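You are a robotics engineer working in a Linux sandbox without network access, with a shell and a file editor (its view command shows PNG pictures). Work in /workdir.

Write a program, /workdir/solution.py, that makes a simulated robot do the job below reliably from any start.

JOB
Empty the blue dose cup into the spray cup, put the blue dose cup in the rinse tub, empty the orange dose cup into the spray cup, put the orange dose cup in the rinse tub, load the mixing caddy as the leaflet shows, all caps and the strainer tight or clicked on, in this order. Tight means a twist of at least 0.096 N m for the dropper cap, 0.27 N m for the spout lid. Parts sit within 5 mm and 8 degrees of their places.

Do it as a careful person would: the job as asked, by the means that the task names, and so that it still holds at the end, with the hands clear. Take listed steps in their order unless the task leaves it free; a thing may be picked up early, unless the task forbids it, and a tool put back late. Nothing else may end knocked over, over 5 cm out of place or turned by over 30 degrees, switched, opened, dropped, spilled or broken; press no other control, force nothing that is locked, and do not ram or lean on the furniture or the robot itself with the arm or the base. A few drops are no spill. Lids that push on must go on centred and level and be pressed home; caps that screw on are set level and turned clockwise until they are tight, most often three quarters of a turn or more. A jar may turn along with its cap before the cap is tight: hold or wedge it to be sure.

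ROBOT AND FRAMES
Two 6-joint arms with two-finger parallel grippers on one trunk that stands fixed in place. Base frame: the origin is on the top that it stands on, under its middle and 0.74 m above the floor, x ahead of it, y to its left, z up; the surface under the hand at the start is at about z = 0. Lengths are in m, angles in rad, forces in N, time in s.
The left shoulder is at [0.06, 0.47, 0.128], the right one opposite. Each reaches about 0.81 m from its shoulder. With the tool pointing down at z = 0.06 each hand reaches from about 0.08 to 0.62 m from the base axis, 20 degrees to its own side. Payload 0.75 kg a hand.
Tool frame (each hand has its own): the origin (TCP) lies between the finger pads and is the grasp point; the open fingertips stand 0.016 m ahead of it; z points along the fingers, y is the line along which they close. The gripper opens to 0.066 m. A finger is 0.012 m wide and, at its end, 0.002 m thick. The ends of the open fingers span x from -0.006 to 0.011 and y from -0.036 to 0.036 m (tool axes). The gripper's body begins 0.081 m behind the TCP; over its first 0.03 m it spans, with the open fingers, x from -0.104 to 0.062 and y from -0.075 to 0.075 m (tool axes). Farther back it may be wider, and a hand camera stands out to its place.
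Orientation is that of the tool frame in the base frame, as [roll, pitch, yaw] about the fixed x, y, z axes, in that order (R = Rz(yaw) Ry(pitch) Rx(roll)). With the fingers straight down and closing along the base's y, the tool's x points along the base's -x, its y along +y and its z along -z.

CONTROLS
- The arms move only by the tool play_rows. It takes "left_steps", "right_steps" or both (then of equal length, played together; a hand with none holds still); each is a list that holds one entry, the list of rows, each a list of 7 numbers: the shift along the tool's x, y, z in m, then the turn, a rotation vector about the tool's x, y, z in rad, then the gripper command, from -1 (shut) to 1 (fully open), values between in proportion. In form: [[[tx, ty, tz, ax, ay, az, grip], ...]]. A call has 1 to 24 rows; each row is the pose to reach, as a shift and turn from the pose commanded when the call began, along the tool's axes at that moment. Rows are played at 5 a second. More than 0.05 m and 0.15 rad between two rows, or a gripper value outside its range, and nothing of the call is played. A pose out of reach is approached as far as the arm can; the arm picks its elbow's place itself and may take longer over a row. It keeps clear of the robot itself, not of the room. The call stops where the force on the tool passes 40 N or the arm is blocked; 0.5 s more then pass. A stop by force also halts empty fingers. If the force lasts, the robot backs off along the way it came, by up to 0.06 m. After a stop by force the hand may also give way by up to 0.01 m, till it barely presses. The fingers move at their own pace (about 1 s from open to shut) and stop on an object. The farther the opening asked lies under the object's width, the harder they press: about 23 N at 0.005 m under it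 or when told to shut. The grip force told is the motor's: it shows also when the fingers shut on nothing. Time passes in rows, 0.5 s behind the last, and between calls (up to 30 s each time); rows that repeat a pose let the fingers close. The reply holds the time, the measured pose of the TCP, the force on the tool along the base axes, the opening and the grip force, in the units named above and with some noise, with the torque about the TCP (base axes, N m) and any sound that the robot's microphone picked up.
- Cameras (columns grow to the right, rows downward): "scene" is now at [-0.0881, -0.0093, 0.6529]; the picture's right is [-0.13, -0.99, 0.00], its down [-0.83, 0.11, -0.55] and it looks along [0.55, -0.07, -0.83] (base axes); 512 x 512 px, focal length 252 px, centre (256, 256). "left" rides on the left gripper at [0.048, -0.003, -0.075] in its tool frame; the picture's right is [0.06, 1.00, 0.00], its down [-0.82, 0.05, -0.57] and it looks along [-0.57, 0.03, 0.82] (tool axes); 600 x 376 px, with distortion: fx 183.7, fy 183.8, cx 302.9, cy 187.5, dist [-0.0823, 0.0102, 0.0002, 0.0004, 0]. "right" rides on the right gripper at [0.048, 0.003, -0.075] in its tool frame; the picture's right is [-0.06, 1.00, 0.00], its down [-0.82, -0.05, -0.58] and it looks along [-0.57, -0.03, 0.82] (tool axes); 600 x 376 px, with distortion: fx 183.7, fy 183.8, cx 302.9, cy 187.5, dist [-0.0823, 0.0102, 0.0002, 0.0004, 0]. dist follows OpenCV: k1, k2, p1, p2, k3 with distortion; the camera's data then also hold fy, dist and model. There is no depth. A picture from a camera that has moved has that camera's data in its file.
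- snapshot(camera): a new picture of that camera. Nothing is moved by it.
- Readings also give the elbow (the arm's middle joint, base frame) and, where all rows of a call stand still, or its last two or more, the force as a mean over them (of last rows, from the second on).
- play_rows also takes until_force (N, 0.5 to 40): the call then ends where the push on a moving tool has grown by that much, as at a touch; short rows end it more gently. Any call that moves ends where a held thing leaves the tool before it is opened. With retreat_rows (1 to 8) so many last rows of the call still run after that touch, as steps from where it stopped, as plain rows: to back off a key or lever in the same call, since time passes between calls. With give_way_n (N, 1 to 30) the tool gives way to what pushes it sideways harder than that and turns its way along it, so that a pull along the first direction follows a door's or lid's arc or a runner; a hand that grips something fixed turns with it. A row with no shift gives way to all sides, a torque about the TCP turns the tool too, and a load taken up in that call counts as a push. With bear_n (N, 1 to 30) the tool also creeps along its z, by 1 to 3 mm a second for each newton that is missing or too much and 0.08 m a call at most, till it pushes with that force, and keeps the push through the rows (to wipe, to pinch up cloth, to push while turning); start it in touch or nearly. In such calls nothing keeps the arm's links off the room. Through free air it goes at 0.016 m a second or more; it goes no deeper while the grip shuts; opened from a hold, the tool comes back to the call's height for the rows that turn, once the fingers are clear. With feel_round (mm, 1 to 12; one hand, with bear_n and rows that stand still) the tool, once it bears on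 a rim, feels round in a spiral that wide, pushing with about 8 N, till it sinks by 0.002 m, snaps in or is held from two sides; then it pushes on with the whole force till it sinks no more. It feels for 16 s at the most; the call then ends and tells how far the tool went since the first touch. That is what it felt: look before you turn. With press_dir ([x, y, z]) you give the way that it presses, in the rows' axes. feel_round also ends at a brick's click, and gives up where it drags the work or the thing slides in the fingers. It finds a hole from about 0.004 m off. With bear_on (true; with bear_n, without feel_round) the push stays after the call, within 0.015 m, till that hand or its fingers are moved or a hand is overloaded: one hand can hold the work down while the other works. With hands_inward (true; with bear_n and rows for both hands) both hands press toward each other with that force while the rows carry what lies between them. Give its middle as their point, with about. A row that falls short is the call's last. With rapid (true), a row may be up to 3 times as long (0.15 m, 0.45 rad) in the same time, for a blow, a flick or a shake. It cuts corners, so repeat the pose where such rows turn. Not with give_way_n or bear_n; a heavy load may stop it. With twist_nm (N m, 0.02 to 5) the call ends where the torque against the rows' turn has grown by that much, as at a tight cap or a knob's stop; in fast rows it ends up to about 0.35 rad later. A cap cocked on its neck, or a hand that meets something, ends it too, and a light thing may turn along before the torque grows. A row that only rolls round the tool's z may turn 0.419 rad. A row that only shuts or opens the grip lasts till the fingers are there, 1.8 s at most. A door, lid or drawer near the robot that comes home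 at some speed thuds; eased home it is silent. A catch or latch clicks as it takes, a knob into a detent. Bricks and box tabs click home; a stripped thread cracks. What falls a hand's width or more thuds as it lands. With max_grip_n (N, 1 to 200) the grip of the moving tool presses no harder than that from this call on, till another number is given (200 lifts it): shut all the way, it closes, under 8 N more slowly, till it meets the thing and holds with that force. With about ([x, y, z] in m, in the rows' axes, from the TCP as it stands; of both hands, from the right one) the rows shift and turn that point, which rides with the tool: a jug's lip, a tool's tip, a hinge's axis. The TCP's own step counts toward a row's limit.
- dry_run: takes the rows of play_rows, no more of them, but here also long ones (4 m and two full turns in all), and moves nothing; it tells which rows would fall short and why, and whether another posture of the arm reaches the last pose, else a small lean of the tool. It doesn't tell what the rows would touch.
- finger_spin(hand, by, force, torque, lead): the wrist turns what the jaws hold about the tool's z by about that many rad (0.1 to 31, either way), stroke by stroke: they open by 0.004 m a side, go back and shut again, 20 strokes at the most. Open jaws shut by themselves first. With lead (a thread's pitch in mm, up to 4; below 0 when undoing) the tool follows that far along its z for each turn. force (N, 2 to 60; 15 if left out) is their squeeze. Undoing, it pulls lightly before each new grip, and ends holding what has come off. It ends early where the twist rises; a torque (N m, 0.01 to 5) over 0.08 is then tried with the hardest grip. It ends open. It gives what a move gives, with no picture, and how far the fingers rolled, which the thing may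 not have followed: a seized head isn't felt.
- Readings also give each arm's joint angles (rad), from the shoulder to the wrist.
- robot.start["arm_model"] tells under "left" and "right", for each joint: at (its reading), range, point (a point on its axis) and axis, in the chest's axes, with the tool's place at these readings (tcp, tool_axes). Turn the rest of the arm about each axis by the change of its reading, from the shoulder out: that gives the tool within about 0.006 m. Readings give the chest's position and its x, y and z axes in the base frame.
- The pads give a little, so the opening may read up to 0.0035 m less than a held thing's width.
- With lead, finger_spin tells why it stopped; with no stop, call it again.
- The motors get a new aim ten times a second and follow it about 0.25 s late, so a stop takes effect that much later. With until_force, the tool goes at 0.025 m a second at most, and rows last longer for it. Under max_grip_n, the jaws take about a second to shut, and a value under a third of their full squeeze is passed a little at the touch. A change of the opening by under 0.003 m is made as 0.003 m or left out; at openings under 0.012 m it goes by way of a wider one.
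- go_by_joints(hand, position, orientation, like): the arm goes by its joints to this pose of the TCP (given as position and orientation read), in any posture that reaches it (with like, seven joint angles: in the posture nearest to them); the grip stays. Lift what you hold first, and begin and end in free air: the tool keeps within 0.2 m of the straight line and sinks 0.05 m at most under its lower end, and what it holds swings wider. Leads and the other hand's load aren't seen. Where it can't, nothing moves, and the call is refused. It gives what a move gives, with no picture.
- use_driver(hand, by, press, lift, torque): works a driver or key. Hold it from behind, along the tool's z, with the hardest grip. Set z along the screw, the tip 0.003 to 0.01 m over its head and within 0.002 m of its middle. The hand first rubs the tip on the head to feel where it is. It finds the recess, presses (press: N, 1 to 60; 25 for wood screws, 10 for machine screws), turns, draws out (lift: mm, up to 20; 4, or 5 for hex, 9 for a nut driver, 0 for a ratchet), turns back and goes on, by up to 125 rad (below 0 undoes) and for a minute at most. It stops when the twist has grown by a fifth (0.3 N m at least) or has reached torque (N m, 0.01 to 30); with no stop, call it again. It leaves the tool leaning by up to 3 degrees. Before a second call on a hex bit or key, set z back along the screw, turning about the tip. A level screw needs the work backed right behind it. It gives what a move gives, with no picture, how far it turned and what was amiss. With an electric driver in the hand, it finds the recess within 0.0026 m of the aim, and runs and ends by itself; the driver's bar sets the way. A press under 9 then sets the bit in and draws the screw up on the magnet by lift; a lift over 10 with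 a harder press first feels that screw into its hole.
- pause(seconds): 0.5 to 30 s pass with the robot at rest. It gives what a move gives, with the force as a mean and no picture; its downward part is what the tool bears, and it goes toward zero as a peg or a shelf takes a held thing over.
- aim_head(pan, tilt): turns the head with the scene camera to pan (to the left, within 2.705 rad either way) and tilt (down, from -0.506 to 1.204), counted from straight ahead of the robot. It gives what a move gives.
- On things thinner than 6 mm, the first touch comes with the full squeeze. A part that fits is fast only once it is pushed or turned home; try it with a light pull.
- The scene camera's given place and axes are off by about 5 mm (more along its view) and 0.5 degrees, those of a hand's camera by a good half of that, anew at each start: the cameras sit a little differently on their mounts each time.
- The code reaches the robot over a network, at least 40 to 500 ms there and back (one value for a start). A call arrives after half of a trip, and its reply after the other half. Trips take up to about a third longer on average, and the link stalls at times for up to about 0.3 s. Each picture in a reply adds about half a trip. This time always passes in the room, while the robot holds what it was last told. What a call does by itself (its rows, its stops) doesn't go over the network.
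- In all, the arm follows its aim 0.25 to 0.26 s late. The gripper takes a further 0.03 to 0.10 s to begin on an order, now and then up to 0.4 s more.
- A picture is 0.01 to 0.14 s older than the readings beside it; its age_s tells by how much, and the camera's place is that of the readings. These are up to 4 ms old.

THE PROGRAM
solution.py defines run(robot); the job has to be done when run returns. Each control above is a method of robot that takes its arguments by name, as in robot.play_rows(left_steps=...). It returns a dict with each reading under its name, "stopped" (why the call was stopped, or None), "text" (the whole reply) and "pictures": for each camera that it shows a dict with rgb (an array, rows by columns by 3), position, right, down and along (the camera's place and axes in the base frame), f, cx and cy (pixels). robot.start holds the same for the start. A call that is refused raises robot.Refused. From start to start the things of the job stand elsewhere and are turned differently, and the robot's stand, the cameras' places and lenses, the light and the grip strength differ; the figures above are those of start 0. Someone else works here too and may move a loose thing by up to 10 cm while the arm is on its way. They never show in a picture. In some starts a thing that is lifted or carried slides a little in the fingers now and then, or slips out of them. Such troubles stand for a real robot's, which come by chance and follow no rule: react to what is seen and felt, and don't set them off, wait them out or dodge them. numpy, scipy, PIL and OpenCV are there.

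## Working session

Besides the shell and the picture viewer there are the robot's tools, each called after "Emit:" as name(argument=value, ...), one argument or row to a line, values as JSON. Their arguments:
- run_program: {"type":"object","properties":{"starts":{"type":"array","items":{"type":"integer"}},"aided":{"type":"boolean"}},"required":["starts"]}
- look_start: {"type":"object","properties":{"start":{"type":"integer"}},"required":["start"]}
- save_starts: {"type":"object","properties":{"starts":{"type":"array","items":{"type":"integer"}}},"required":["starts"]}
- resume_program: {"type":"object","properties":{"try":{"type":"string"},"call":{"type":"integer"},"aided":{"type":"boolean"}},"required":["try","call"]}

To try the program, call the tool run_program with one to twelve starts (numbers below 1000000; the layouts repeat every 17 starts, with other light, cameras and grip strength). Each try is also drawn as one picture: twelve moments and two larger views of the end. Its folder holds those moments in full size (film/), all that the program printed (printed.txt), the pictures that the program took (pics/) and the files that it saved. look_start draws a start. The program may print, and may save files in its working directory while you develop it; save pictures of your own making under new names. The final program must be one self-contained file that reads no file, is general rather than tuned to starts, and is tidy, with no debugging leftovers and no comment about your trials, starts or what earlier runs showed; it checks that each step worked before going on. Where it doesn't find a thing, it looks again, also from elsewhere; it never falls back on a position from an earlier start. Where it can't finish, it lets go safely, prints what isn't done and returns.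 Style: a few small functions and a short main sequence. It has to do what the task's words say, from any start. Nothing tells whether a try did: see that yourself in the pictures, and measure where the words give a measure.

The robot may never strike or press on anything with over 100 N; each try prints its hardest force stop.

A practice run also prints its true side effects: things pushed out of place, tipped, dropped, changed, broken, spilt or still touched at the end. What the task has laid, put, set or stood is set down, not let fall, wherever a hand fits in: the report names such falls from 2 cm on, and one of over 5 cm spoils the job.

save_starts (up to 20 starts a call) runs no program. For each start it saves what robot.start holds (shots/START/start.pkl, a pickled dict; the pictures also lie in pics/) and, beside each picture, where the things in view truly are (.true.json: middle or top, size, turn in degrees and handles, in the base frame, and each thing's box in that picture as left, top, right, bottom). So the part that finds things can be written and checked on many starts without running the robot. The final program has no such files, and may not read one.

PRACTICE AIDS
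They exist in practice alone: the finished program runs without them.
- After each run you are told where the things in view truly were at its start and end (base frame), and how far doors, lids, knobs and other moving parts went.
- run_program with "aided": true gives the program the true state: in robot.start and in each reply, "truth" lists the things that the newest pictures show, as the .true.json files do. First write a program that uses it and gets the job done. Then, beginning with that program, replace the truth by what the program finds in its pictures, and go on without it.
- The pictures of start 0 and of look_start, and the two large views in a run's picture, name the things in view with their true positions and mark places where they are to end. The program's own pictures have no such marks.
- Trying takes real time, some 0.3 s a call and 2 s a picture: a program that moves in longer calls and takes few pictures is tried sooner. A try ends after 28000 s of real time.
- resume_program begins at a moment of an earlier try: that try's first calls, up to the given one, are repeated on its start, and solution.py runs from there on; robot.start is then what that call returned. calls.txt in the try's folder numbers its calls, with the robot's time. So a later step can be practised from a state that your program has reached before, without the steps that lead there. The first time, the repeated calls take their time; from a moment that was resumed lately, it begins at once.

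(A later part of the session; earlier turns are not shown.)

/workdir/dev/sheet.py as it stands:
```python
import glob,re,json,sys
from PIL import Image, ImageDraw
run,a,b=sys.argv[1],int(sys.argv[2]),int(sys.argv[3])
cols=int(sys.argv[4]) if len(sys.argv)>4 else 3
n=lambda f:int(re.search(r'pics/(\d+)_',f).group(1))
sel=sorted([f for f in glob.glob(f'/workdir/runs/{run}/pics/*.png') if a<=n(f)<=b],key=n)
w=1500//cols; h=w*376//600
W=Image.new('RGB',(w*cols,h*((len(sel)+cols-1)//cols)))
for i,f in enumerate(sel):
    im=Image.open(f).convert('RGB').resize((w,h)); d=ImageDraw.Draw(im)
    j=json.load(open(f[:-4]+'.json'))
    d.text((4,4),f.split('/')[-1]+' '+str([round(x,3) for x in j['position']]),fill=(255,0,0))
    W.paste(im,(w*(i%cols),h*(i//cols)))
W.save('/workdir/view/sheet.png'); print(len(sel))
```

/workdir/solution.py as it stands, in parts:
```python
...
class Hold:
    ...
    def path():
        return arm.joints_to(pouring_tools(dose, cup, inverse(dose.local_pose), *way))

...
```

Emit:
run_program(
  starts=[183,184,185,186,187,188,189,190,191,192,193,194],
)

```text
start 183: the program ran to its end; ended at 2376 s after 1015 calls; force stops 0; side effects: none; picture: runs/065_start183/film.png
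truly, at the start (base frame, m): blue dose cup middle [0.325, 0.273, 0.03], turned 38.0 degrees; spray cup middle [0.164, 0.168, 0.041], turned 179.0 degrees; rinse tub inside top [0.283, 0.386, 0.004], turned -83.0 degrees; orange dose cup middle [0.464, 0.099, 0.022], turned 124.0 degrees; mixing caddy middle [0.333, -0.054, 0.016], turned -88.0 degrees; reducer dropper middle [0.455, -0.495, 0.026], turned -179.0 degrees; gloss dropper middle [0.333, -0.328, 0.067], turned -90.0 degrees; paint dropper middle [0.206, -0.43, 0.049], turned 150.0 degrees; dropper cap middle [0.503, -0.32, 0.01], turned 65.0 degrees; dropper cap middle [0.245, -0.245, 0.018], turned 90.0 degrees; dropper cap middle [0.169, -0.137, 0.01], turned -106.0 degrees; spout lid middle [0.407, 0.203, 0.025], turned -5.0 degrees; paint strainer middle [0.516, 0.3, 0.007], turned 89.0 degrees; dust cap middle [0.203, -0.035, 0.014], turned -92.0 degrees; polishing cloth middle [0.338, -0.574, 0.017], its own corners [[0.346, -0.583, 0.001], [0.391, -0.489, 0.001], [0.364, -0.502, 0.034], [0.264, -0.706, 0.001]], 26% lying open; cup board middle [0.316, 0.192, 0.004], turned -91.0 degrees
truly, at the end (base frame, m): blue dose cup middle [0.316, 0.392, 0.026], turned 32.0 degrees; spray cup middle [0.296, -0.056, 0.049], turned -159.0 degrees; rinse tub inside top [0.283, 0.386, 0.004], turned -83.0 degrees; orange dose cup middle [0.25, 0.381, 0.026], turned -42.0 degrees; mixing caddy middle [0.334, -0.055, 0.016], turned -88.0 degrees; reducer dropper middle [0.369, 0.027, 0.082], turned -51.0 degrees; gloss dropper middle [0.372, -0.059, 0.067], turned -71.0 degrees; paint dropper middle [0.376, -0.134, 0.057], turned 150.0 degrees; dropper cap middle [0.369, 0.027, 0.15], turned -69.0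 degrees; dropper cap middle [0.372, -0.059, 0.12], turned -85.0 degrees; dropper cap middle [0.376, -0.134, 0.099], turned 58.0 degrees; spout lid middle [0.296, -0.056, 0.097], turned -27.0 degrees; dust cap middle [0.296, -0.056, 0.114], turned -62.0 degrees; rinse tub middle [0.283, 0.386, 0.011], turned -83.0 degrees; polishing cloth middle [0.338, -0.574, 0.017], its own corners [[0.346, -0.583, 0.001], [0.391, -0.489, 0.001], [0.364, -0.502, 0.034], [0.264, -0.706, 0.001]], 26% lying open; bottle board middle [0.336, -0.29, 0.004], turned -90.0 degrees

start 184: the program ran to its end; ended at 2263 s after 1045 calls; force stops 0; side effects: none; picture: runs/065_start184/film.png
truly, at the start (base frame, m): blue dose cup middle [0.067, 0.088, 0.022], turned -71.0 degrees; spray cup middle [0.283, 0.134, 0.049], turned 77.0 degrees; rinse tub inside top [0.301, 0.335, 0.004], turned -79.0 degrees; orange dose cup middle [0.405, 0.12, 0.03], turned -112.0 degrees; mixing caddy middle [0.336, -0.1, 0.016], turned -90.0 degrees; reducer dropper middle [0.466, -0.168, 0.074], turned -2.0 degrees; gloss dropper middle [0.333, -0.378, 0.067], turned -90.0 degrees; paint dropper middle [0.371, -0.465, 0.049], turned 8.0 degrees; dropper cap middle [0.378, -0.264, 0.018], turned 116.0 degrees; dropper cap middle [0.245, -0.295, 0.018], turned 90.0 degrees; dropper cap middle [0.525, -0.337, 0.01], turned -4.0 degrees; spout lid middle [0.561, 0.208, 0.017], turned 1.0 degrees; paint strainer middle [0.338, 0.118, 0.015], turned 146.0 degrees; dust cap middle [0.402, 0.184, 0.022], turned 149.0 degrees; cup board middle [0.336, 0.15, 0.004], turned -90.0 degrees; polishing cloth middle [0.338, -0.624, 0.017], its own corners [[0.346, -0.633, 0.001],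 [0.391, -0.539, 0.001], [0.364, -0.552, 0.034], [0.264, -0.756, 0.001]], 26% lying open
truly, at the end (base frame, m): blue dose cup middle [0.336, 0.342, 0.026], turned -61.0 degrees; spray cup middle [0.296, -0.102, 0.049], turned 27.0 degrees; rinse tub inside top [0.301, 0.335, 0.004], turned -79.0 degrees; orange dose cup middle [0.266, 0.327, 0.026], turned 146.0 degrees; mixing caddy middle [0.335, -0.101, 0.016], turned -90.0 degrees; reducer dropper middle [0.372, -0.021, 0.082], turned 16.0 degrees; gloss dropper middle [0.372, -0.106, 0.067], turned -53.0 degrees; paint dropper middle [0.374, -0.181, 0.057], turned 57.0 degrees; dropper cap middle [0.372, -0.021, 0.15], turned -50.0 degrees; dropper cap middle [0.372, -0.106, 0.12], turned -79.0 degrees; dropper cap middle [0.374, -0.181, 0.099], turned -125.0 degrees; spout lid middle [0.296, -0.102, 0.097], turned -33.0 degrees; dust cap middle [0.296, -0.102, 0.114], turned -136.0 degrees; rinse tub middle [0.301, 0.335, 0.011], turned -79.0 degrees; polishing cloth middle [0.338, -0.624, 0.017], its own corners [[0.346, -0.633, 0.001], [0.391, -0.539, 0.001], [0.364, -0.552, 0.034], [0.264, -0.756, 0.001]], 26% lying open; bottle board middle [0.336, -0.34, 0.004], turned -90.0 degrees

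start 185: the program ran to its end; ended at 2497 s after 1089 calls; force stops 0; side effects: none; picture: runs/065_start185/film.png
truly, at the start (base frame, m): blue dose cup middle [0.561, 0.317, 0.022], turned -101.0 degrees; spray cup middle [0.426, 0.199, 0.049], turned -121.0 degrees; rinse tub inside top [0.286, 0.446, 0.004], turned -104.0 degrees; orange dose cup middle [0.263, 0.282, 0.03], turned 106.0 degrees; mixing caddy middle [0.336, 0.0, 0.016], turned -90.0 degrees; reducer dropper middle [0.511, -0.364, 0.074], turned 49.0 degrees; gloss dropper middle [0.333, -0.278, 0.067], turned -90.0 degrees; paint dropper middle [0.357, -0.397, 0.049], turned 13.0 degrees; dropper cap middle [0.068, -0.228, 0.01], turned 38.0 degrees; dropper cap middle [0.245, -0.195, 0.018], turned 90.0 degrees; dropper cap middle [0.202, -0.088, 0.01], turned -158.0 degrees; spout lid middle [0.19, 0.03, 0.017], turned -171.0 degrees; paint strainer middle [0.326, 0.199, 0.015], turned 73.0 degrees; dust cap middle [0.39, 0.339, 0.022], turned 21.0 degrees; polishing cloth middle [0.338, -0.524, 0.017], its own corners [[0.346, -0.533, 0.001], [0.391, -0.439, 0.001], [0.364, -0.452, 0.034], [0.264, -0.656, 0.001]], 26% lying open; cup board middle [0.318, 0.258, 0.004], turned -84.0 degrees
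truly, at the end (base frame, m): blue dose cup middle [0.321, 0.437, 0.026], turned 158.0 degrees; spray cup middle [0.302, -0.003, 0.049], turned -130.0 degrees; rinse tub inside top [0.286, 0.446, 0.004], turned -104.0 degrees; orange dose cup middle [0.253, 0.454, 0.026], turned 149.0 degrees; mixing caddy middle [0.338, -0.001, 0.016], turned -90.0 degrees; reducer dropper middle [0.377, 0.08, 0.082], turned 93.0 degrees; gloss dropper middle [0.376, -0.005, 0.067], turned -67.0 degrees; paint dropper middle [0.377, -0.082, 0.057], turned 56.0 degrees; dropper cap middle [0.377, 0.08, 0.15], turned 64.0 degrees; dropper cap middle [0.376, -0.005, 0.12], turned -42.0 degrees; dropper cap middle [0.377, -0.082, 0.099], turned 9.0 degrees; spout lid middle [0.302, -0.003, 0.097], turned -178.0 degrees; dust cap middle [0.302, -0.003, 0.114], turned -35.0 degrees; rinse tub middle [0.286, 0.446, 0.011], turned -104.0 degrees; polishing cloth middle [0.338, -0.524, 0.017], its own corners [[0.346, -0.533, 0.001], [0.391, -0.439, 0.001], [0.364, -0.452, 0.034], [0.264, -0.656, 0.001]], 26% lying open; cup board middle [0.318, 0.258, 0.004], turned -84.0 degrees

start 186: the program ran to its end; ended at 2400 s after 1116 calls; force stops 0; side effects: none; picture: runs/065_start186/film.png
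truly, at the start (base frame, m): blue dose cup middle [0.632, 0.171, 0.022], turned -171.0 degrees; spray cup middle [0.484, 0.129, 0.045], turned -36.0 degrees; rinse tub inside top [0.282, 0.328, 0.004], turned -91.0 degrees; orange dose cup middle [0.117, 0.117, 0.022], turned 15.0 degrees; mixing caddy middle [0.326, -0.108, 0.016], turned -89.0 degrees; reducer dropper middle [0.508, -0.394, 0.074], turned -121.0 degrees; gloss dropper middle [0.333, -0.378, 0.067], turned -90.0 degrees; paint dropper middle [0.267, -0.474, 0.049], turned -33.0 degrees; dropper cap middle [0.378, -0.287, 0.018], turned -142.0 degrees; dropper cap middle [0.245, -0.295, 0.018], turned 90.0 degrees; dropper cap middle [0.443, 0.018, 0.01], turned -125.0 degrees; spout lid middle [0.28, 0.132, 0.025], turned -100.0 degrees; paint strainer middle [0.315, 0.256, 0.007], turned 30.0 degrees; dust cap middle [0.372, 0.167, 0.022], turned 62.0 degrees; cup board middle [0.336, 0.15, 0.004], turned -90.0 degrees; rinse tub middle [0.282, 0.328, 0.011], turned -91.0 degrees
truly, at the end (base frame, m): blue dose cup middle [0.319, 0.327, 0.026], turned 23.0 degrees; spray cup middle [0.288, -0.108, 0.049], turned -79.0 degrees; rinse tub inside top [0.282, 0.328, 0.004], turned -91.0 degrees; orange dose cup middle [0.248, 0.329, 0.026], turned 38.0 degrees; mixing caddy middle [0.327, -0.109, 0.016], turned -89.0 degrees; reducer dropper middle [0.362, -0.029, 0.082], turned -72.0 degrees; gloss dropper middle [0.365, -0.114, 0.067], turned -60.0 degrees; paint dropper middle [0.365, -0.189, 0.057], turned 24.0 degrees; dropper cap middle [0.362, -0.029, 0.15], turned 52.0 degrees; dropper cap middle [0.365, -0.114, 0.12], turned -82.0 degrees; dropper cap middle [0.365, -0.189, 0.099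], turned 41.0 degrees; spout lid middle [0.288, -0.108, 0.097], turned -114.0 degrees; dust cap middle [0.288, -0.108, 0.114], turned 139.0 degrees; rinse tub middle [0.282, 0.328, 0.011], turned -91.0 degrees; polishing cloth middle [0.338, -0.624, 0.017], its own corners [[0.347, -0.633, 0.001], [0.392, -0.538, 0.001], [0.364, -0.552, 0.034], [0.264, -0.756, 0.001]], 26% lying open; bottle board middle [0.336, -0.34, 0.004], turned -90.0 degrees

start 187: the program ran to its end; ended at 2383 s after 1063 calls; force stops 0; side effects: none; picture: runs/065_start187/film.png
truly, at the start (base frame, m): blue dose cup middle [0.354, 0.075, 0.03], turned -21.0 degrees; spray cup middle [0.48, 0.043, 0.045], turned 119.0 degrees; rinse tub inside top [0.322, 0.349, 0.004], turned -71.0 degrees; orange dose cup middle [0.566, 0.284, 0.022], turned -128.0 degrees; mixing caddy middle [0.336, -0.1, 0.016], turned -90.0 degrees; reducer dropper middle [0.458, -0.338, 0.082], turned 135.0 degrees; gloss dropper middle [0.333, -0.378, 0.067], turned -90.0 degrees; paint dropper middle [0.266, -0.489, 0.049], turned -98.0 degrees; dropper cap middle [0.509, -0.433, 0.01], turned 20.0 degrees; dropper cap middle [0.245, -0.295, 0.018], turned 90.0 degrees; dropper cap middle [0.475, -0.137, 0.01], turned -108.0 degrees; spout lid middle [0.194, 0.203, 0.022], turned -176.0 degrees; paint strainer middle [0.234, -0.04, 0.007], turned -22.0 degrees; dust cap middle [0.565, 0.18, 0.014], turned -24.0 degrees; cup board middle [0.336, 0.15, 0.004], turned -90.0 degrees; polishing cloth middle [0.338, -0.624, 0.017], its own corners [[0.346, -0.633, 0.001], [0.391, -0.539, 0.001], [0.364, -0.552, 0.034], [0.264, -0.756, 0.001]], 26% lying open
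truly, at the end (base frame, m): blue dose cup middle [0.358, 0.361, 0.026], turned -88.0 degrees; spray cup middle [0.298, -0.098, 0.049], turned 109.0 degrees; rinse tub inside top [0.322, 0.349, 0.004], turned -71.0 degrees; orange dose cup middle [0.292, 0.339, 0.026], turned 88.0 degrees; mixing caddy middle [0.336, -0.1, 0.016], turned -90.0 degrees; reducer dropper middle [0.375, -0.021, 0.082], turned 171.0 degrees; gloss dropper middle [0.373, -0.104, 0.067], turned -54.0 degrees; paint dropper middle [0.374, -0.18, 0.057], turned -50.0 degrees; dropper cap middle [0.375, -0.021, 0.15], turned -124.0 degrees; dropper cap middle [0.373, -0.104, 0.12], turned -71.0 degrees; dropper cap middle [0.374, -0.18, 0.099], turned 89.0 degrees; spout lid middle [0.298, -0.098, 0.097], turned -79.0 degrees; dust cap middle [0.298, -0.098, 0.114], turned -85.0 degrees; rinse tub middle [0.322, 0.349, 0.011], turned -71.0 degrees; bottle board middle [0.336, -0.34, 0.004], turned -90.0 degrees; polishing cloth middle [0.338, -0.624, 0.017], its own corners [[0.346, -0.633, 0.001], [0.391, -0.539, 0.001], [0.364, -0.552, 0.034], [0.264, -0.756, 0.001]], 26% lying open

start 188: the program ran to its end; ended at 2614 s after 972 calls; force stops 0; side effects: none; picture: runs/065_start188/film.png
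truly, at the start (base frame, m): blue dose cup middle [0.462, 0.207, 0.022], turned 156.0 degrees; spray cup middle [0.31, 0.237, 0.049], turned 90.0 degrees; rinse tub inside top [0.25, 0.396, 0.004], turned -78.0 degrees; orange dose cup middle [0.395, 0.167, 0.03], turned -44.0 degrees; mixing caddy middle [0.288, -0.061, 0.016], turned -92.0 degrees; reducer dropper middle [0.42, -0.137, 0.074], turned 80.0 degrees; gloss dropper middle [0.283, -0.328, 0.067], turned -90.0 degrees; paint dropper middle [0.189, -0.425, 0.017], turned -169.0 degrees; dropper cap middle [0.417, -0.352, 0.015], turned -46.0 degrees; dropper cap middle [0.195, -0.245, 0.018], turned 90.0 degrees; dropper cap middle [0.408, -0.271, 0.018], turned -152.0 degrees; spout lid middle [0.102, -0.059, 0.017], turned -117.0 degrees; paint strainer middle [0.374, 0.309, 0.007], turned -61.0 degrees; dust cap middle [0.011, 0.19, 0.014], turned -40.0 degrees; polishing cloth middle [0.288, -0.574, 0.017], its own corners [[0.296, -0.583, 0.001], [0.341, -0.489, 0.001], [0.314, -0.502, 0.034], [0.214, -0.706, 0.001]], 26% lying open; cup board middle [0.286, 0.2, 0.004], turned -90.0 degrees
truly, at the end (base frame, m): blue dose cup middle [0.286, 0.403, 0.026], turned 72.0 degrees; spray cup middle [0.25, -0.062, 0.049], turned 71.0 degrees; rinse tub inside top [0.25, 0.396, 0.004], turned -78.0 degrees; orange dose cup middle [0.217, 0.389, 0.026], turned 74.0 degrees; mixing caddy middle [0.289, -0.062, 0.016], turned -92.0 degrees; reducer dropper middle [0.329, 0.016, 0.082], turned 96.0 degrees; gloss dropper middle [0.326, -0.069, 0.067], turned -69.0 degrees; paint dropper middle [0.326, -0.145, 0.057], turned -82.0 degrees; dropper cap middle [0.329, 0.016, 0.15], turned -160.0 degrees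; dropper cap middle [0.326, -0.069, 0.12], turned -94.0 degrees; dropper cap middle [0.326, -0.145, 0.099], turned 57.0 degrees; spout lid middle [0.25, -0.062, 0.097], turned -90.0 degrees; dust cap middle [0.25, -0.062, 0.114], turned 19.0 degrees; polishing cloth middle [0.288, -0.574, 0.017], its own corners [[0.296, -0.583, 0.001], [0.341, -0.489, 0.001], [0.314, -0.502, 0.034], [0.214, -0.706, 0.001]], 26% lying open; rinse tub middle [0.25, 0.396, 0.011], turned -78.0 degrees; bottle board middle [0.286, -0.29, 0.004], turned -90.0 degrees

start 189: the program ran to its end; ended at 2271 s after 981 calls; force stops 0; side effects: none; picture: runs/065_start189/film.png
truly, at the start (base frame, m): blue dose cup middle [0.054, 0.195, 0.022], turned -156.0 degrees; spray cup middle [0.468, 0.14, 0.041], turned 172.0 degrees; rinse tub inside top [0.276, 0.488, 0.004], turned -99.0 degrees; orange dose cup middle [0.222, 0.389, 0.03], turned -73.0 degrees; mixing caddy middle [0.329, 0.049, 0.016], turned -89.0 degrees; reducer dropper middle [0.53, -0.218, 0.074], turned 100.0 degrees; gloss dropper middle [0.346, -0.229, 0.067], turned -95.0 degrees; paint dropper middle [0.149, -0.335, 0.049], turned 109.0 degrees; dropper cap middle [0.562, -0.292, 0.01], turned 20.0 degrees; dropper cap middle [0.266, -0.138, 0.018], turned 85.0 degrees; dropper cap middle [0.454, -0.036, 0.01], turned 149.0 degrees; spout lid middle [0.145, -0.001, 0.017], turned 0.0 degrees; paint strainer middle [0.489, 0.303, 0.007], turned 63.0 degrees; dust cap middle [0.362, 0.37, 0.022], turned -151.0 degrees; polishing cloth middle [0.338, -0.474, 0.017], its own corners [[0.346, -0.483, 0.001], [0.391, -0.389, 0.001], [0.364, -0.402, 0.034], [0.264, -0.606, 0.001]],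 26% lying open; cup board middle [0.336, 0.3, 0.004], turned -90.0 degrees
truly, at the end (base frame, m): blue dose cup middle [0.309, 0.484, 0.026], turned -116.0 degrees; spray cup middle [0.29, 0.046, 0.049], turned 153.0 degrees; rinse tub inside top [0.276, 0.488, 0.004], turned -99.0 degrees; orange dose cup middle [0.242, 0.494, 0.026], turned -49.0 degrees; mixing caddy middle [0.33, 0.048, 0.016], turned -89.0 degrees; reducer dropper middle [0.367, 0.13, 0.082], turned -174.0 degrees; gloss dropper middle [0.367, 0.043, 0.067], turned -68.0 degrees; paint dropper middle [0.368, -0.031, 0.057], turned 117.0 degrees; dropper cap middle [0.367, 0.13, 0.15], turned -156.0 degrees; dropper cap middle [0.367, 0.043, 0.12], turned 26.0 degrees; dropper cap middle [0.368, -0.031, 0.099], turned -19.0 degrees; spout lid middle [0.29, 0.046, 0.097], turned -32.0 degrees; dust cap middle [0.29, 0.046, 0.114], turned 167.0 degrees; polishing cloth middle [0.338, -0.474, 0.017], its own corners [[0.346, -0.483, 0.001], [0.391, -0.389, 0.001], [0.364, -0.402, 0.034], [0.264, -0.606, 0.001]], 26% lying open; rinse tub middle [0.276, 0.488, 0.011], turned -99.0 degrees; cup board middle [0.336, 0.3, 0.004], turned -90.0 degrees

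start 190: the program ran to its end; ended at 2417 s after 1070 calls; force stops 0; side effects: none; picture: runs/065_start190/film.png
truly, at the start (base frame, m): blue dose cup middle [0.155, -0.057, 0.022], turned -28.0 degrees; spray cup middle [0.407, 0.3, 0.047], turned -110.0 degrees; rinse tub inside top [0.235, 0.391, 0.004], turned -108.0 degrees; orange dose cup middle [0.375, 0.162, 0.03], turned -159.0 degrees; mixing caddy middle [0.293, -0.058, 0.016], turned -89.0 degrees; reducer dropper middle [0.436, -0.394, 0.074], turned 93.0 degrees; gloss dropper middle [0.287, -0.329, 0.067], turned -88.0 degrees; paint dropper middle [0.258, -0.417, 0.049], turned 97.0 degrees; dropper cap middle [0.367, -0.232, 0.018], turned -48.0 degrees; dropper cap middle [0.197, -0.248, 0.018], turned 92.0 degrees; dropper cap middle [0.412, -0.097, 0.01], turned -30.0 degrees; spout lid middle [0.035, 0.177, 0.017], turned -90.0 degrees; paint strainer middle [0.32, 0.25, 0.015], turned 109.0 degrees; dust cap middle [0.108, 0.166, 0.014], turned -96.0 degrees; polishing cloth middle [0.288, -0.574, 0.017], its own corners [[0.296, -0.583, 0.001], [0.341, -0.489, 0.001], [0.314, -0.502, 0.034], [0.214, -0.706, 0.001]], 26% lying open; cup board middle [0.297, 0.203, 0.004], turned -94.0 degrees
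truly, at the end (base frame, m): blue dose cup middle [0.268, 0.383, 0.026], turned -116.0 degrees; spray cup middle [0.257, -0.059, 0.049], turned 113.0 degrees; rinse tub inside top [0.235, 0.39, 0.004], turned -108.0 degrees; orange dose cup middle [0.203, 0.401, 0.026], turned 174.0 degrees; mixing caddy middle [0.294, -0.058, 0.016], turned -89.0 degrees; reducer dropper middle [0.329, 0.022, 0.082], turned 141.0 degrees; gloss dropper middle [0.331, -0.063, 0.067], turned -59.0 degrees; paint dropper middle [0.334, -0.137, 0.057], turned 125.0 degrees; dropper cap middle [0.329, 0.022, 0.15], turned 131.0 degrees; dropper cap middle [0.331, -0.063, 0.12], turned -63.0 degrees; dropper cap middle [0.334, -0.137, 0.099], turned 178.0 degrees; spout lid middle [0.257, -0.059, 0.097], turned -59.0 degrees; dust cap middle [0.257, -0.059, 0.114], turned -48.0 degrees; polishing cloth middle [0.288, -0.574, 0.017], its own corners [[0.296, -0.583, 0.001], [0.341, -0.489, 0.001], [0.314, -0.502, 0.034], [0.214, -0.706, 0.001]], 26% lying open; rinse tub middle [0.235, 0.39, 0.011], turned -108.0 degrees; bottle board middle [0.289, -0.29, 0.004], turned -88.0 degrees

start 191: the program ran to its end; ended at 2365 s after 1047 calls; force stops 0; side effects: none; picture: runs/065_start191/film.png
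truly, at the start (base frame, m): blue dose cup middle [0.256, 0.176, 0.03], turned 156.0 degrees; spray cup middle [0.458, -0.158, 0.041], turned -89.0 degrees; rinse tub inside top [0.291, 0.334, 0.004], turned -77.0 degrees; orange dose cup middle [0.41, 0.139, 0.03], turned 28.0 degrees; mixing caddy middle [0.316, -0.1, 0.016], turned -97.0 degrees; reducer dropper middle [0.457, -0.383, 0.082], turned -105.0 degrees; gloss dropper middle [0.333, -0.378, 0.067], turned -90.0 degrees; paint dropper middle [0.291, -0.455, 0.049], turned 178.0 degrees; dropper cap middle [0.423, -0.477, 0.01], turned -52.0 degrees; dropper cap middle [0.245, -0.295, 0.018], turned 90.0 degrees; dropper cap middle [0.482, -0.302, 0.013], turned -95.0 degrees; spout lid middle [0.098, 0.136, 0.017], turned 114.0 degrees; paint strainer middle [0.416, 0.07, 0.016], turned -22.0 degrees; dust cap middle [0.494, 0.211, 0.014], turned -99.0 degrees; cup board middle [0.336, 0.15, 0.004], turned -90.0 degrees; bottle board middle [0.336, -0.34, 0.004], turned -90.0 degrees
truly, at the end (base frame, m): blue dose cup middle [0.327, 0.343, 0.026], turned 112.0 degrees; spray cup middle [0.28, -0.096, 0.049], turned -121.0 degrees; rinse tub inside top [0.291, 0.335, 0.004], turned -77.0 degrees; orange dose cup middle [0.259, 0.327, 0.026], turned -85.0 degrees; mixing caddy middle [0.316, -0.101, 0.016], turned -97.0 degrees; reducer dropper middle [0.364, -0.026, 0.082], turned -62.0 degrees; gloss dropper middle [0.352, -0.111, 0.067], turned -52.0 degrees; paint dropper middle [0.344, -0.185, 0.057], turned -137.0 degrees; dropper cap middle [0.364, -0.026, 0.15], turned -173.0 degrees; dropper cap middle [0.352, -0.111, 0.12], turned -77.0 degrees; dropper cap middle [0.344, -0.185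, 0.099], turned -84.0 degrees; spout lid middle [0.28, -0.096, 0.097], turned 90.0 degrees; dust cap middle [0.28, -0.096, 0.114], turned -12.0 degrees; rinse tub middle [0.291, 0.335, 0.011], turned -77.0 degrees; polishing cloth middle [0.338, -0.624, 0.017], its own corners [[0.346, -0.633, 0.001], [0.391, -0.539, 0.001], [0.364, -0.552, 0.034], [0.264, -0.756, 0.001]], 26% lying open; bottle board middle [0.336, -0.34, 0.004], turned -90.0 degrees

start 192: the program ran to its end; ended at 2362 s after 1102 calls; force stops 0; side effects: none; picture: runs/065_start192/film.png
truly, at the start (base frame, m): blue dose cup middle [0.536, 0.324, 0.022], turned 68.0 degrees; spray cup middle [0.196, 0.014, 0.041], turned -21.0 degrees; rinse tub inside top [0.303, 0.438, 0.004], turned -85.0 degrees; orange dose cup middle [0.436, 0.225, 0.03], turned 19.0 degrees; mixing caddy middle [0.336, 0.0, 0.016], turned -90.0 degrees; reducer dropper middle [0.094, -0.103, 0.074], turned -43.0 degrees; gloss dropper middle [0.333, -0.278, 0.067], turned -90.0 degrees; paint dropper middle [0.104, -0.321, 0.049], turned -3.0 degrees; dropper cap middle [0.452, -0.124, 0.01], turned 53.0 degrees; dropper cap middle [0.245, -0.195, 0.018], turned 90.0 degrees; dropper cap middle [0.312, -0.206, 0.018], turned -49.0 degrees; spout lid middle [0.446, 0.303, 0.025], turned -166.0 degrees; paint strainer middle [0.182, 0.37, 0.007], turned 176.0 degrees; dust cap middle [0.337, 0.37, 0.014], turned 0.0 degrees; polishing cloth middle [0.338, -0.524, 0.017], its own corners [[0.346, -0.533, 0.001], [0.391, -0.439, 0.001], [0.364, -0.452, 0.034], [0.264, -0.656, 0.001]], 26% lying open; cup board middle [0.336, 0.25, 0.004], turned -90.0 degrees
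truly, at the end (base frame, m): blue dose cup middle [0.338, 0.442, 0.026], turned -47.0 degrees; spray cup middle [0.297, 0.0, 0.049], turned -10.0 degrees; rinse tub inside top [0.303, 0.438, 0.004], turned -85.0 degrees; orange dose cup middle [0.271, 0.438, 0.026], turned 43.0 degrees; mixing caddy middle [0.336, 0.0, 0.016], turned -90.0 degrees; reducer dropper middle [0.374, 0.08, 0.082], turned 15.0 degrees; gloss dropper middle [0.373, -0.006, 0.067], turned -72.0 degrees; paint dropper middle [0.375, -0.081, 0.057], turned -28.0 degrees; dropper cap middle [0.374, 0.08, 0.15], turned -164.0 degrees; dropper cap middle [0.373, -0.006, 0.12], turned -108.0 degrees; dropper cap middle [0.375, -0.081, 0.099], turned 136.0 degrees; spout lid middle [0.297, 0.0, 0.097], turned 162.0 degrees; dust cap middle [0.297, 0.0, 0.114], turned -5.0 degrees; polishing cloth middle [0.338, -0.524, 0.017], its own corners [[0.346, -0.533, 0.001], [0.391, -0.439, 0.001], [0.364, -0.452, 0.034], [0.264, -0.656, 0.001]], 26% lying open; rinse tub middle [0.303, 0.438, 0.011], turned -85.0 degrees; cup board middle [0.336, 0.25, 0.004], turned -90.0 degrees

start 193: the program ran to its end; ended at 3165 s after 1153 calls; force stops 1, the hardest at 40 N; side effects: none; picture: runs/065_start193/film.png
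truly, at the start (base frame, m): blue dose cup middle [0.492, 0.224, 0.022], turned 177.0 degrees; spray cup middle [0.252, 0.128, 0.049], turned 71.0 degrees; rinse tub inside top [0.288, 0.386, 0.004], turned -101.0 degrees; orange dose cup middle [0.466, 0.339, 0.022], turned 6.0 degrees; mixing caddy middle [0.336, -0.05, 0.016], turned -90.0 degrees; reducer dropper middle [0.568, -0.334, 0.025], turned 93.0 degrees; gloss dropper middle [0.333, -0.328, 0.067], turned -90.0 degrees; paint dropper middle [0.133, -0.346, 0.018], turned 91.0 degrees; dropper cap middle [0.381, -0.267, 0.018], turned 168.0 degrees; dropper cap middle [0.245, -0.245, 0.018], turned 90.0 degrees; dropper cap middle [0.465, -0.094, 0.01], turned -177.0 degrees; spout lid middle [0.153, 0.199, 0.021], turned -4.0 degrees; paint strainer middle [0.26, 0.276, 0.015], turned -112.0 degrees; dust cap middle [0.304, 0.28, 0.022], turned -84.0 degrees; polishing cloth middle [0.338, -0.574, 0.017], its own corners [[0.346, -0.583, 0.001], [0.391, -0.489, 0.001], [0.364, -0.502, 0.034], [0.264, -0.706, 0.001]], 26% lying open; cup board middle [0.307, 0.204, 0.004], turned -95.0 degrees
truly, at the end (base frame, m): blue dose cup middle [0.323, 0.38, 0.026], turned 71.0 degrees; spray cup middle [0.298, -0.05, 0.049], turned 79.0 degrees; rinse tub inside top [0.288, 0.386, 0.004], turned -101.0 degrees; orange dose cup middle [0.254, 0.393, 0.026], turned 60.0 degrees; mixing caddy middle [0.336, -0.05, 0.016], turned -90.0 degrees; reducer dropper middle [0.375, 0.03, 0.082], turned -82.0 degrees; gloss dropper middle [0.375, -0.056, 0.067], turned -76.0 degrees; paint dropper middle [0.374, -0.131, 0.057], turned 92.0 degrees; dropper cap middle [0.375, 0.03, 0.15], turned 54.0 degrees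; dropper cap middle [0.375, -0.056, 0.12], turned -52.0 degrees; dropper cap middle [0.374, -0.131, 0.099], turned -55.0 degrees; spout lid middle [0.298, -0.05, 0.097], turned -27.0 degrees; dust cap middle [0.298, -0.05, 0.114], turned -143.0 degrees; rinse tub middle [0.288, 0.386, 0.011], turned -101.0 degrees; polishing cloth middle [0.338, -0.574, 0.017], its own corners [[0.346, -0.583, 0.001], [0.391, -0.489, 0.001], [0.364, -0.502, 0.034], [0.264, -0.706, 0.001]], 26% lying open; bottle board middle [0.336, -0.29, 0.004], turned -90.0 degrees

start 194: the program ran to its end; ended at 2218 s after 1001 calls; force stops 0; side effects: none; picture: runs/065_start194/film.png
truly, at the start (base frame, m): blue dose cup middle [0.383, 0.274, 0.03], turned -16.0 degrees; spray cup middle [0.287, 0.316, 0.049], turned -54.0 degrees; rinse tub inside top [0.309, 0.422, 0.004], turned -86.0 degrees; orange dose cup middle [0.078, 0.328, 0.022], turned -22.0 degrees; mixing caddy middle [0.336, 0.0, 0.016], turned -90.0 degrees; reducer dropper middle [0.465, -0.134, 0.074], turned 28.0 degrees; gloss dropper middle [0.333, -0.278, 0.067], turned -90.0 degrees; paint dropper middle [0.283, -0.38, 0.049], turned 37.0 degrees; dropper cap middle [0.472, 0.059, 0.01], turned 53.0 degrees; dropper cap middle [0.245, -0.195, 0.018], turned 90.0 degrees; dropper cap middle [0.164, -0.152, 0.01], turned 158.0 degrees; spout lid middle [0.049, 0.167, 0.017], turned 6.0 degrees; paint strainer middle [0.483, 0.243, 0.007], turned -94.0 degrees; dust cap middle [0.19, 0.097, 0.014], turned 159.0 degrees; polishing cloth middle [0.338, -0.524, 0.017], its own corners [[0.346, -0.533, 0.001], [0.391, -0.439, 0.001], [0.364, -0.452, 0.034], [0.264, -0.656, 0.001]],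 26% lying open; rinse tub middle [0.309, 0.422, 0.011], turned -86.0 degrees
truly, at the end (base frame, m): blue dose cup middle [0.345, 0.425, 0.026], turned -26.0 degrees; spray cup middle [0.297, -0.002, 0.049], turned -78.0 degrees; rinse tub inside top [0.309, 0.422, 0.004], turned -86.0 degrees; orange dose cup middle [0.274, 0.419, 0.026], turned 55.0 degrees; mixing caddy middle [0.336, 0.0, 0.016], turned -90.0 degrees; reducer dropper middle [0.375, 0.079, 0.082], turned 49.0 degrees; gloss dropper middle [0.373, -0.005, 0.067], turned -66.0 degrees; paint dropper middle [0.375, -0.081, 0.057], turned 69.0 degrees; dropper cap middle [0.375, 0.079, 0.15], turned -125.0 degrees; dropper cap middle [0.373, -0.005, 0.12], turned -50.0 degrees; dropper cap middle [0.375, -0.081, 0.099], turned -42.0 degrees; spout lid middle [0.297, -0.002, 0.097], turned 21.0 degrees; dust cap middle [0.297, -0.002, 0.114], turned -177.0 degrees; polishing cloth middle [0.338, -0.524, 0.017], its own corners [[0.346, -0.533, 0.001], [0.391, -0.439, 0.001], [0.364, -0.452, 0.034], [0.264, -0.656, 0.001]], 26% lying open; rinse tub middle [0.309, 0.422, 0.011], turned -86.0 degrees; cup board middle [0.336, 0.25, 0.004], turned -90.0 degrees
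```

```bash
cd /workdir; export OMP_NUM_THREADS=1; md5sum solution.py bak/solution_064.py runs/065_start193/solution.py; wc -c runs/065_start*/printed.txt | tail -13; cat dev/endv.py; python3 - <<'E'
import glob,os
for s in range(183,195):
    d=f'/workdir/runs/065_start{s}'
    files=sorted((os.path.basename(f) for f in glob.glob(d+'/pics/*.png') if not os.path.basename(f).startswith('000_')),key=lambda f:int(f.split('_')[0]))
    L=[l.split() for l in open(d+'/calls.txt') if l.strip() and l.split()[0].isdigit()]
    i=0; out=[]
    for l in L:
        if l[3]=='snapshot':
            if 'scene' in files[i]: out.append('SCENE'+files[i].split('_')[0])
            i+=1
        elif l[3]=='go_by_joints': out.append('go@'+files[min(i,len(files)-1)].split('_')[0])
        elif l[3]=='pause': out.append('POUR@'+files[i].split('_')[0])
    print(s,' '.join(out))
E
```

```text
1dfa1176fa2ac81ab3d12a8c5594ee13  solution.py
1dfa1176fa2ac81ab3d12a8c5594ee13  bak/solution_064.py
1dfa1176fa2ac81ab3d12a8c5594ee13  runs/065_start193/solution.py
0 runs/065_start183/printed.txt
0 runs/065_start184/printed.txt
0 runs/065_start185/printed.txt
0 runs/065_start186/printed.txt
0 runs/065_start187/printed.txt
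0 runs/065_start188/printed.txt
0 runs/065_start189/printed.txt
0 runs/065_start190/printed.txt
0 runs/065_start191/printed.txt
0 runs/065_start192/printed.txt
0 runs/065_start193/printed.txt
0 runs/065_start194/printed.txt
0 total
# the last pictures of the dose cups in each try of a run
import sys,glob,os,cv2,numpy as np
from dv import tile
ims=[]
for d in sorted(glob.glob(f'/workdir/runs/{sys.argv[1]}_start*')):
    fs=sorted(glob.glob(d+'/pics/*.png'),key=lambda f:int(os.path.basename(f).split('_')[0]))
    for f in fs[-3::2]:
        im=cv2.imread(f)[...,::-1]; im=cv2.resize(im[40:250,195:405],(260,260),interpolation=cv2.INTER_CUBIC).copy()
        cv2.putText(im,d.split('start')[1],(4,18),0,.6,(255,255,0),2); ims.append(im)
tile(ims,6,'/tmp/a.png')
183 go@006 go@006 SCENE006 POUR@165 POUR@206 go@432 go@443 go@455 go@570 go@579 go@591 go@750 go@766 go@772 go@918 go@927 go@939 SCENE1066
184 go@006 go@006 SCENE006 POUR@155 POUR@195 go@430 go@441 go@453 go@577 go@586 go@598 go@727 go@736 go@747 go@939 go@948 go@960
185 go@006 go@006 SCENE006 SCENE092 POUR@183 POUR@224 go@448 go@458 go@469 go@649 go@658 go@669 go@849 go@858 go@870 go@1004 go@1013 go@1025
186 go@006 go@006 SCENE006 SCENE067 SCENE114 POUR@188 POUR@225 go@488 go@501 go@513 go@627 go@637 go@649 go@787 go@796 go@807 go@1031 go@1038
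187 go@006 go@006 SCENE006 POUR@160 POUR@198 go@449 go@459 go@470 go@594 go@603 go@614 go@746 go@755 go@767 go@964 go@964 go@976
188 go@006 go@006 SCENE006 POUR@161 POUR@201 go@457 go@467 go@478 go@590 go@599 go@611 go@713 go@722 go@733 go@876 go@885 go@897
189 go@006 go@006 SCENE006 SCENE098 POUR@180 POUR@217 go@448 go@459 go@470 go@595 go@607 go@711 go@720 go@731 go@890 go@899 go@912
190 go@006 go@006 SCENE006 SCENE103 SCENE129 POUR@247 POUR@292 go@505 go@515 go@527 SCENE551 go@673 go@682 go@694 go@813 go@822 go@831 go@842 go@1001 go@1001 go@1014
191 go@006 go@006 SCENE006 POUR@188 POUR@226 SCENE353 go@476 go@487 go@499 go@608 go@618 go@629 go@782 go@791 go@803 go@943 go@952 go@964
192 go@006 go@006 SCENE006 POUR@166 POUR@204 SCENE352 go@489 go@499 go@511 go@697 go@708 go@719 go@868 go@868 go@1012 go@1023 go@1036
193 go@006 go@006 SCENE006 SCENE100 POUR@173 POUR@211 go@317 go@341 go@380 go@434 go@576 go@587 go@598 SCENE622 go@756 go@766 go@778 go@892 go@901 go@912 go@1058 go@1069 go@1081
194 go@006 go@006 SCENE006 POUR@156 POUR@193 go@415 go@425 go@437 go@601 go@612 go@623 go@740 go@750 go@761 go@913 go@922 go@934
```

View /workdir/runs/065_start193/film.png

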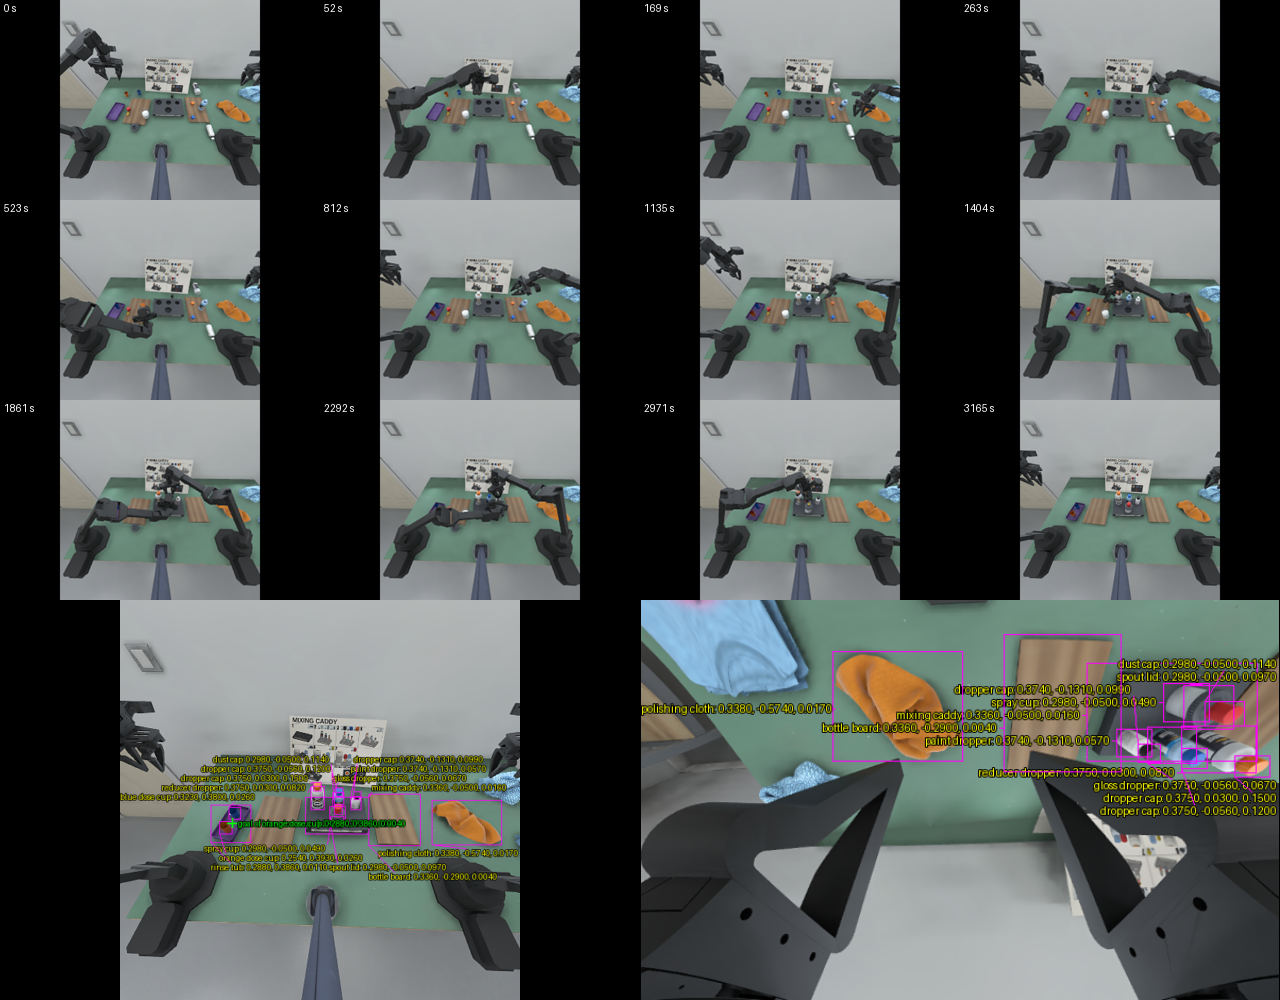

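```bash
cd /workdir; md5sum solution.py; ls; python3 dev/sheet.py 065_start193 305 440 6; ls -la view/sheet.png
```

```text
1dfa1176fa2ac81ab3d12a8c5594ee13  solution.py
bak
dev
pics
runs
shots
solution.py
src
start0
view
25
-rw-r--r-- 1 agent agent 1505459 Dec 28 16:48 view/sheet.png
```

View /workdir/view/sheet.png

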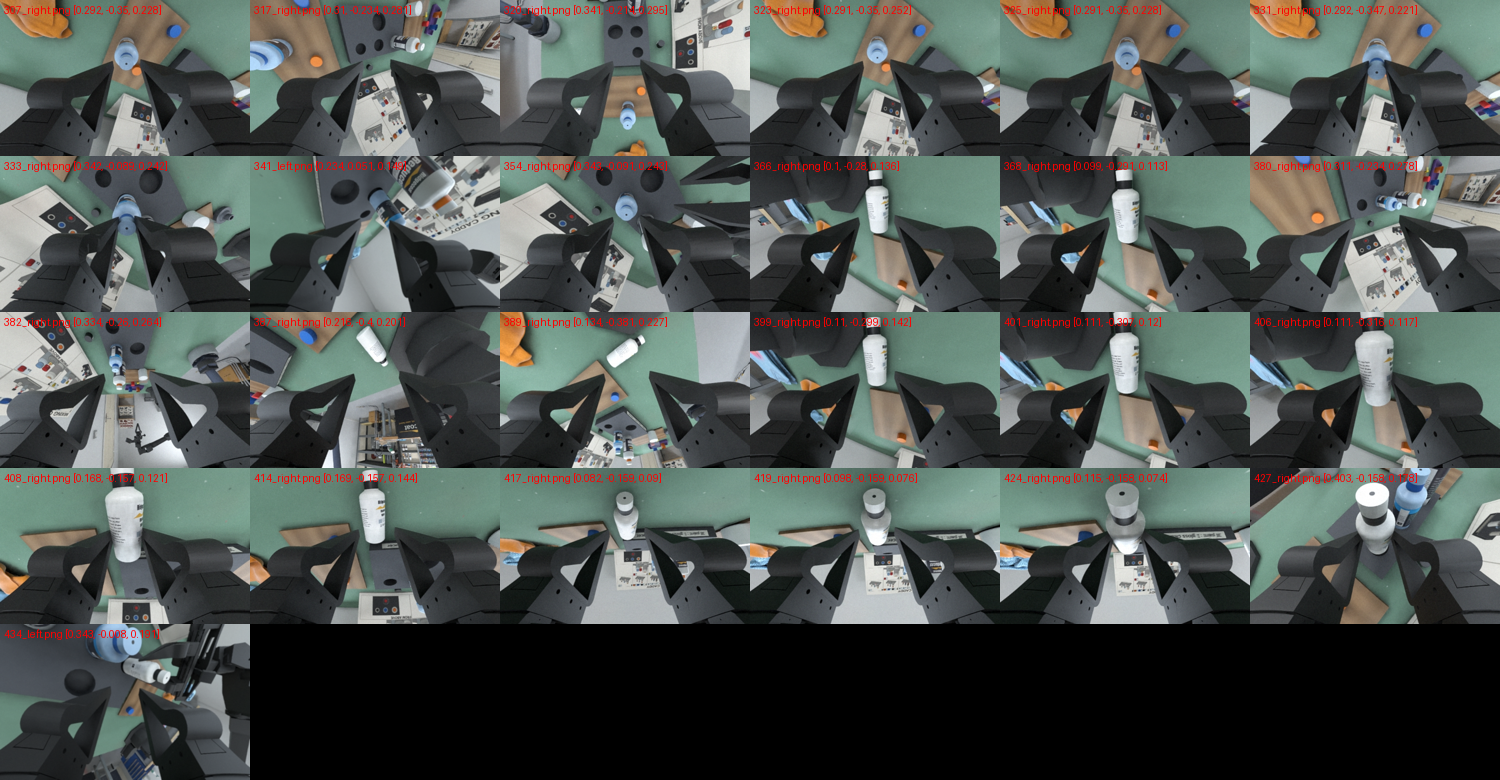

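```bash
cd /workdir; ls runs | tail -15; ls runs/065_start193; cat runs/065_start193/printed.txt; head -20 runs/065_start193/calls.txt; wc -l runs/065_start193/calls.txt; grep -n -i -E "stop|force" runs/065_start193/calls.txt | head -40
```

```text
063_start180
063_start181
063_start182
065_start183
065_start184
065_start185
065_start186
065_start187
065_start188
065_start189
065_start190
065_start191
065_start192
065_start193
065_start194
calls.txt
film
film.png
pics
printed.txt
solution.py
1 1.1 s go_by_joints
2 4.1 s play_rows
3 5.3 s go_by_joints
4 7.2 s play_rows
5 7.7 s snapshot
6 13.9 s play_rows
7 14.4 s snapshot
8 20.5 s play_rows
9 21.1 s snapshot
10 27.7 s play_rows
11 31.1 s play_rows
12 31.6 s snapshot
13 36.5 s play_rows
14 37.0 s snapshot
15 43.5 s play_rows
16 45.7 s play_rows
17 46.5 s snapshot
18 52.3 s play_rows
19 52.8 s snapshot
20 58.4 s play_rows
1153 runs/065_start193/calls.txt
```

```bash
cd /workdir; sed -n '305,322p;364,384p' runs/065_start193/calls.txt; ls runs/065_start193/pics | head -8; ls runs/065_start193/film; cd dev; timeout 200 python3 endv.py 065; ls -la /tmp/a.png
```

```text
305 884.4 s play_rows
306 887.6 s play_rows
307 888.1 s snapshot
308 894.0 s play_rows
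309 900.1 s play_rows
310 902.3 s play_rows
311 918.8 s play_rows
312 919.3 s dry_run
313 919.8 s dry_run
314 920.4 s dry_run
315 920.9 s dry_run
316 921.4 s dry_run
317 925.3 s play_rows
318 925.9 s snapshot
319 929.1 s play_rows
320 929.6 s snapshot
321 932.3 s play_rows
322 934.1 s play_rows
364 1057.7 s snapshot
365 1062.7 s play_rows
366 1069.2 s play_rows
367 1069.7 s snapshot
368 1072.5 s play_rows
369 1073.0 s snapshot
370 1075.8 s play_rows
371 1078.0 s play_rows
372 1080.1 s play_rows
373 1080.6 s snapshot
374 1088.5 s play_rows
375 1093.9 s play_rows
376 1094.4 s snapshot
377 1097.1 s play_rows
378 1099.0 s play_rows
379 1100.8 s play_rows
380 1102.5 s go_by_joints
381 1108.4 s play_rows
382 1111.0 s play_rows
383 1111.5 s snapshot
384 1114.0 s play_rows
000_left.json
000_left.png
000_right.json
000_right.png
000_scene.json
000_scene.png
006_scene.json
006_scene.png
00_0s.png
01_52s.png
02_169s.png
03_263s.png
04_523s.png
05_812s.png
06_1135s.png
07_1404s.png
08_1861s.png
09_2292s.png
10_2971s.png
11_3165s.png
-rw-r--r-- 1 agent agent 2184616 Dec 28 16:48 /tmp/a.png
```

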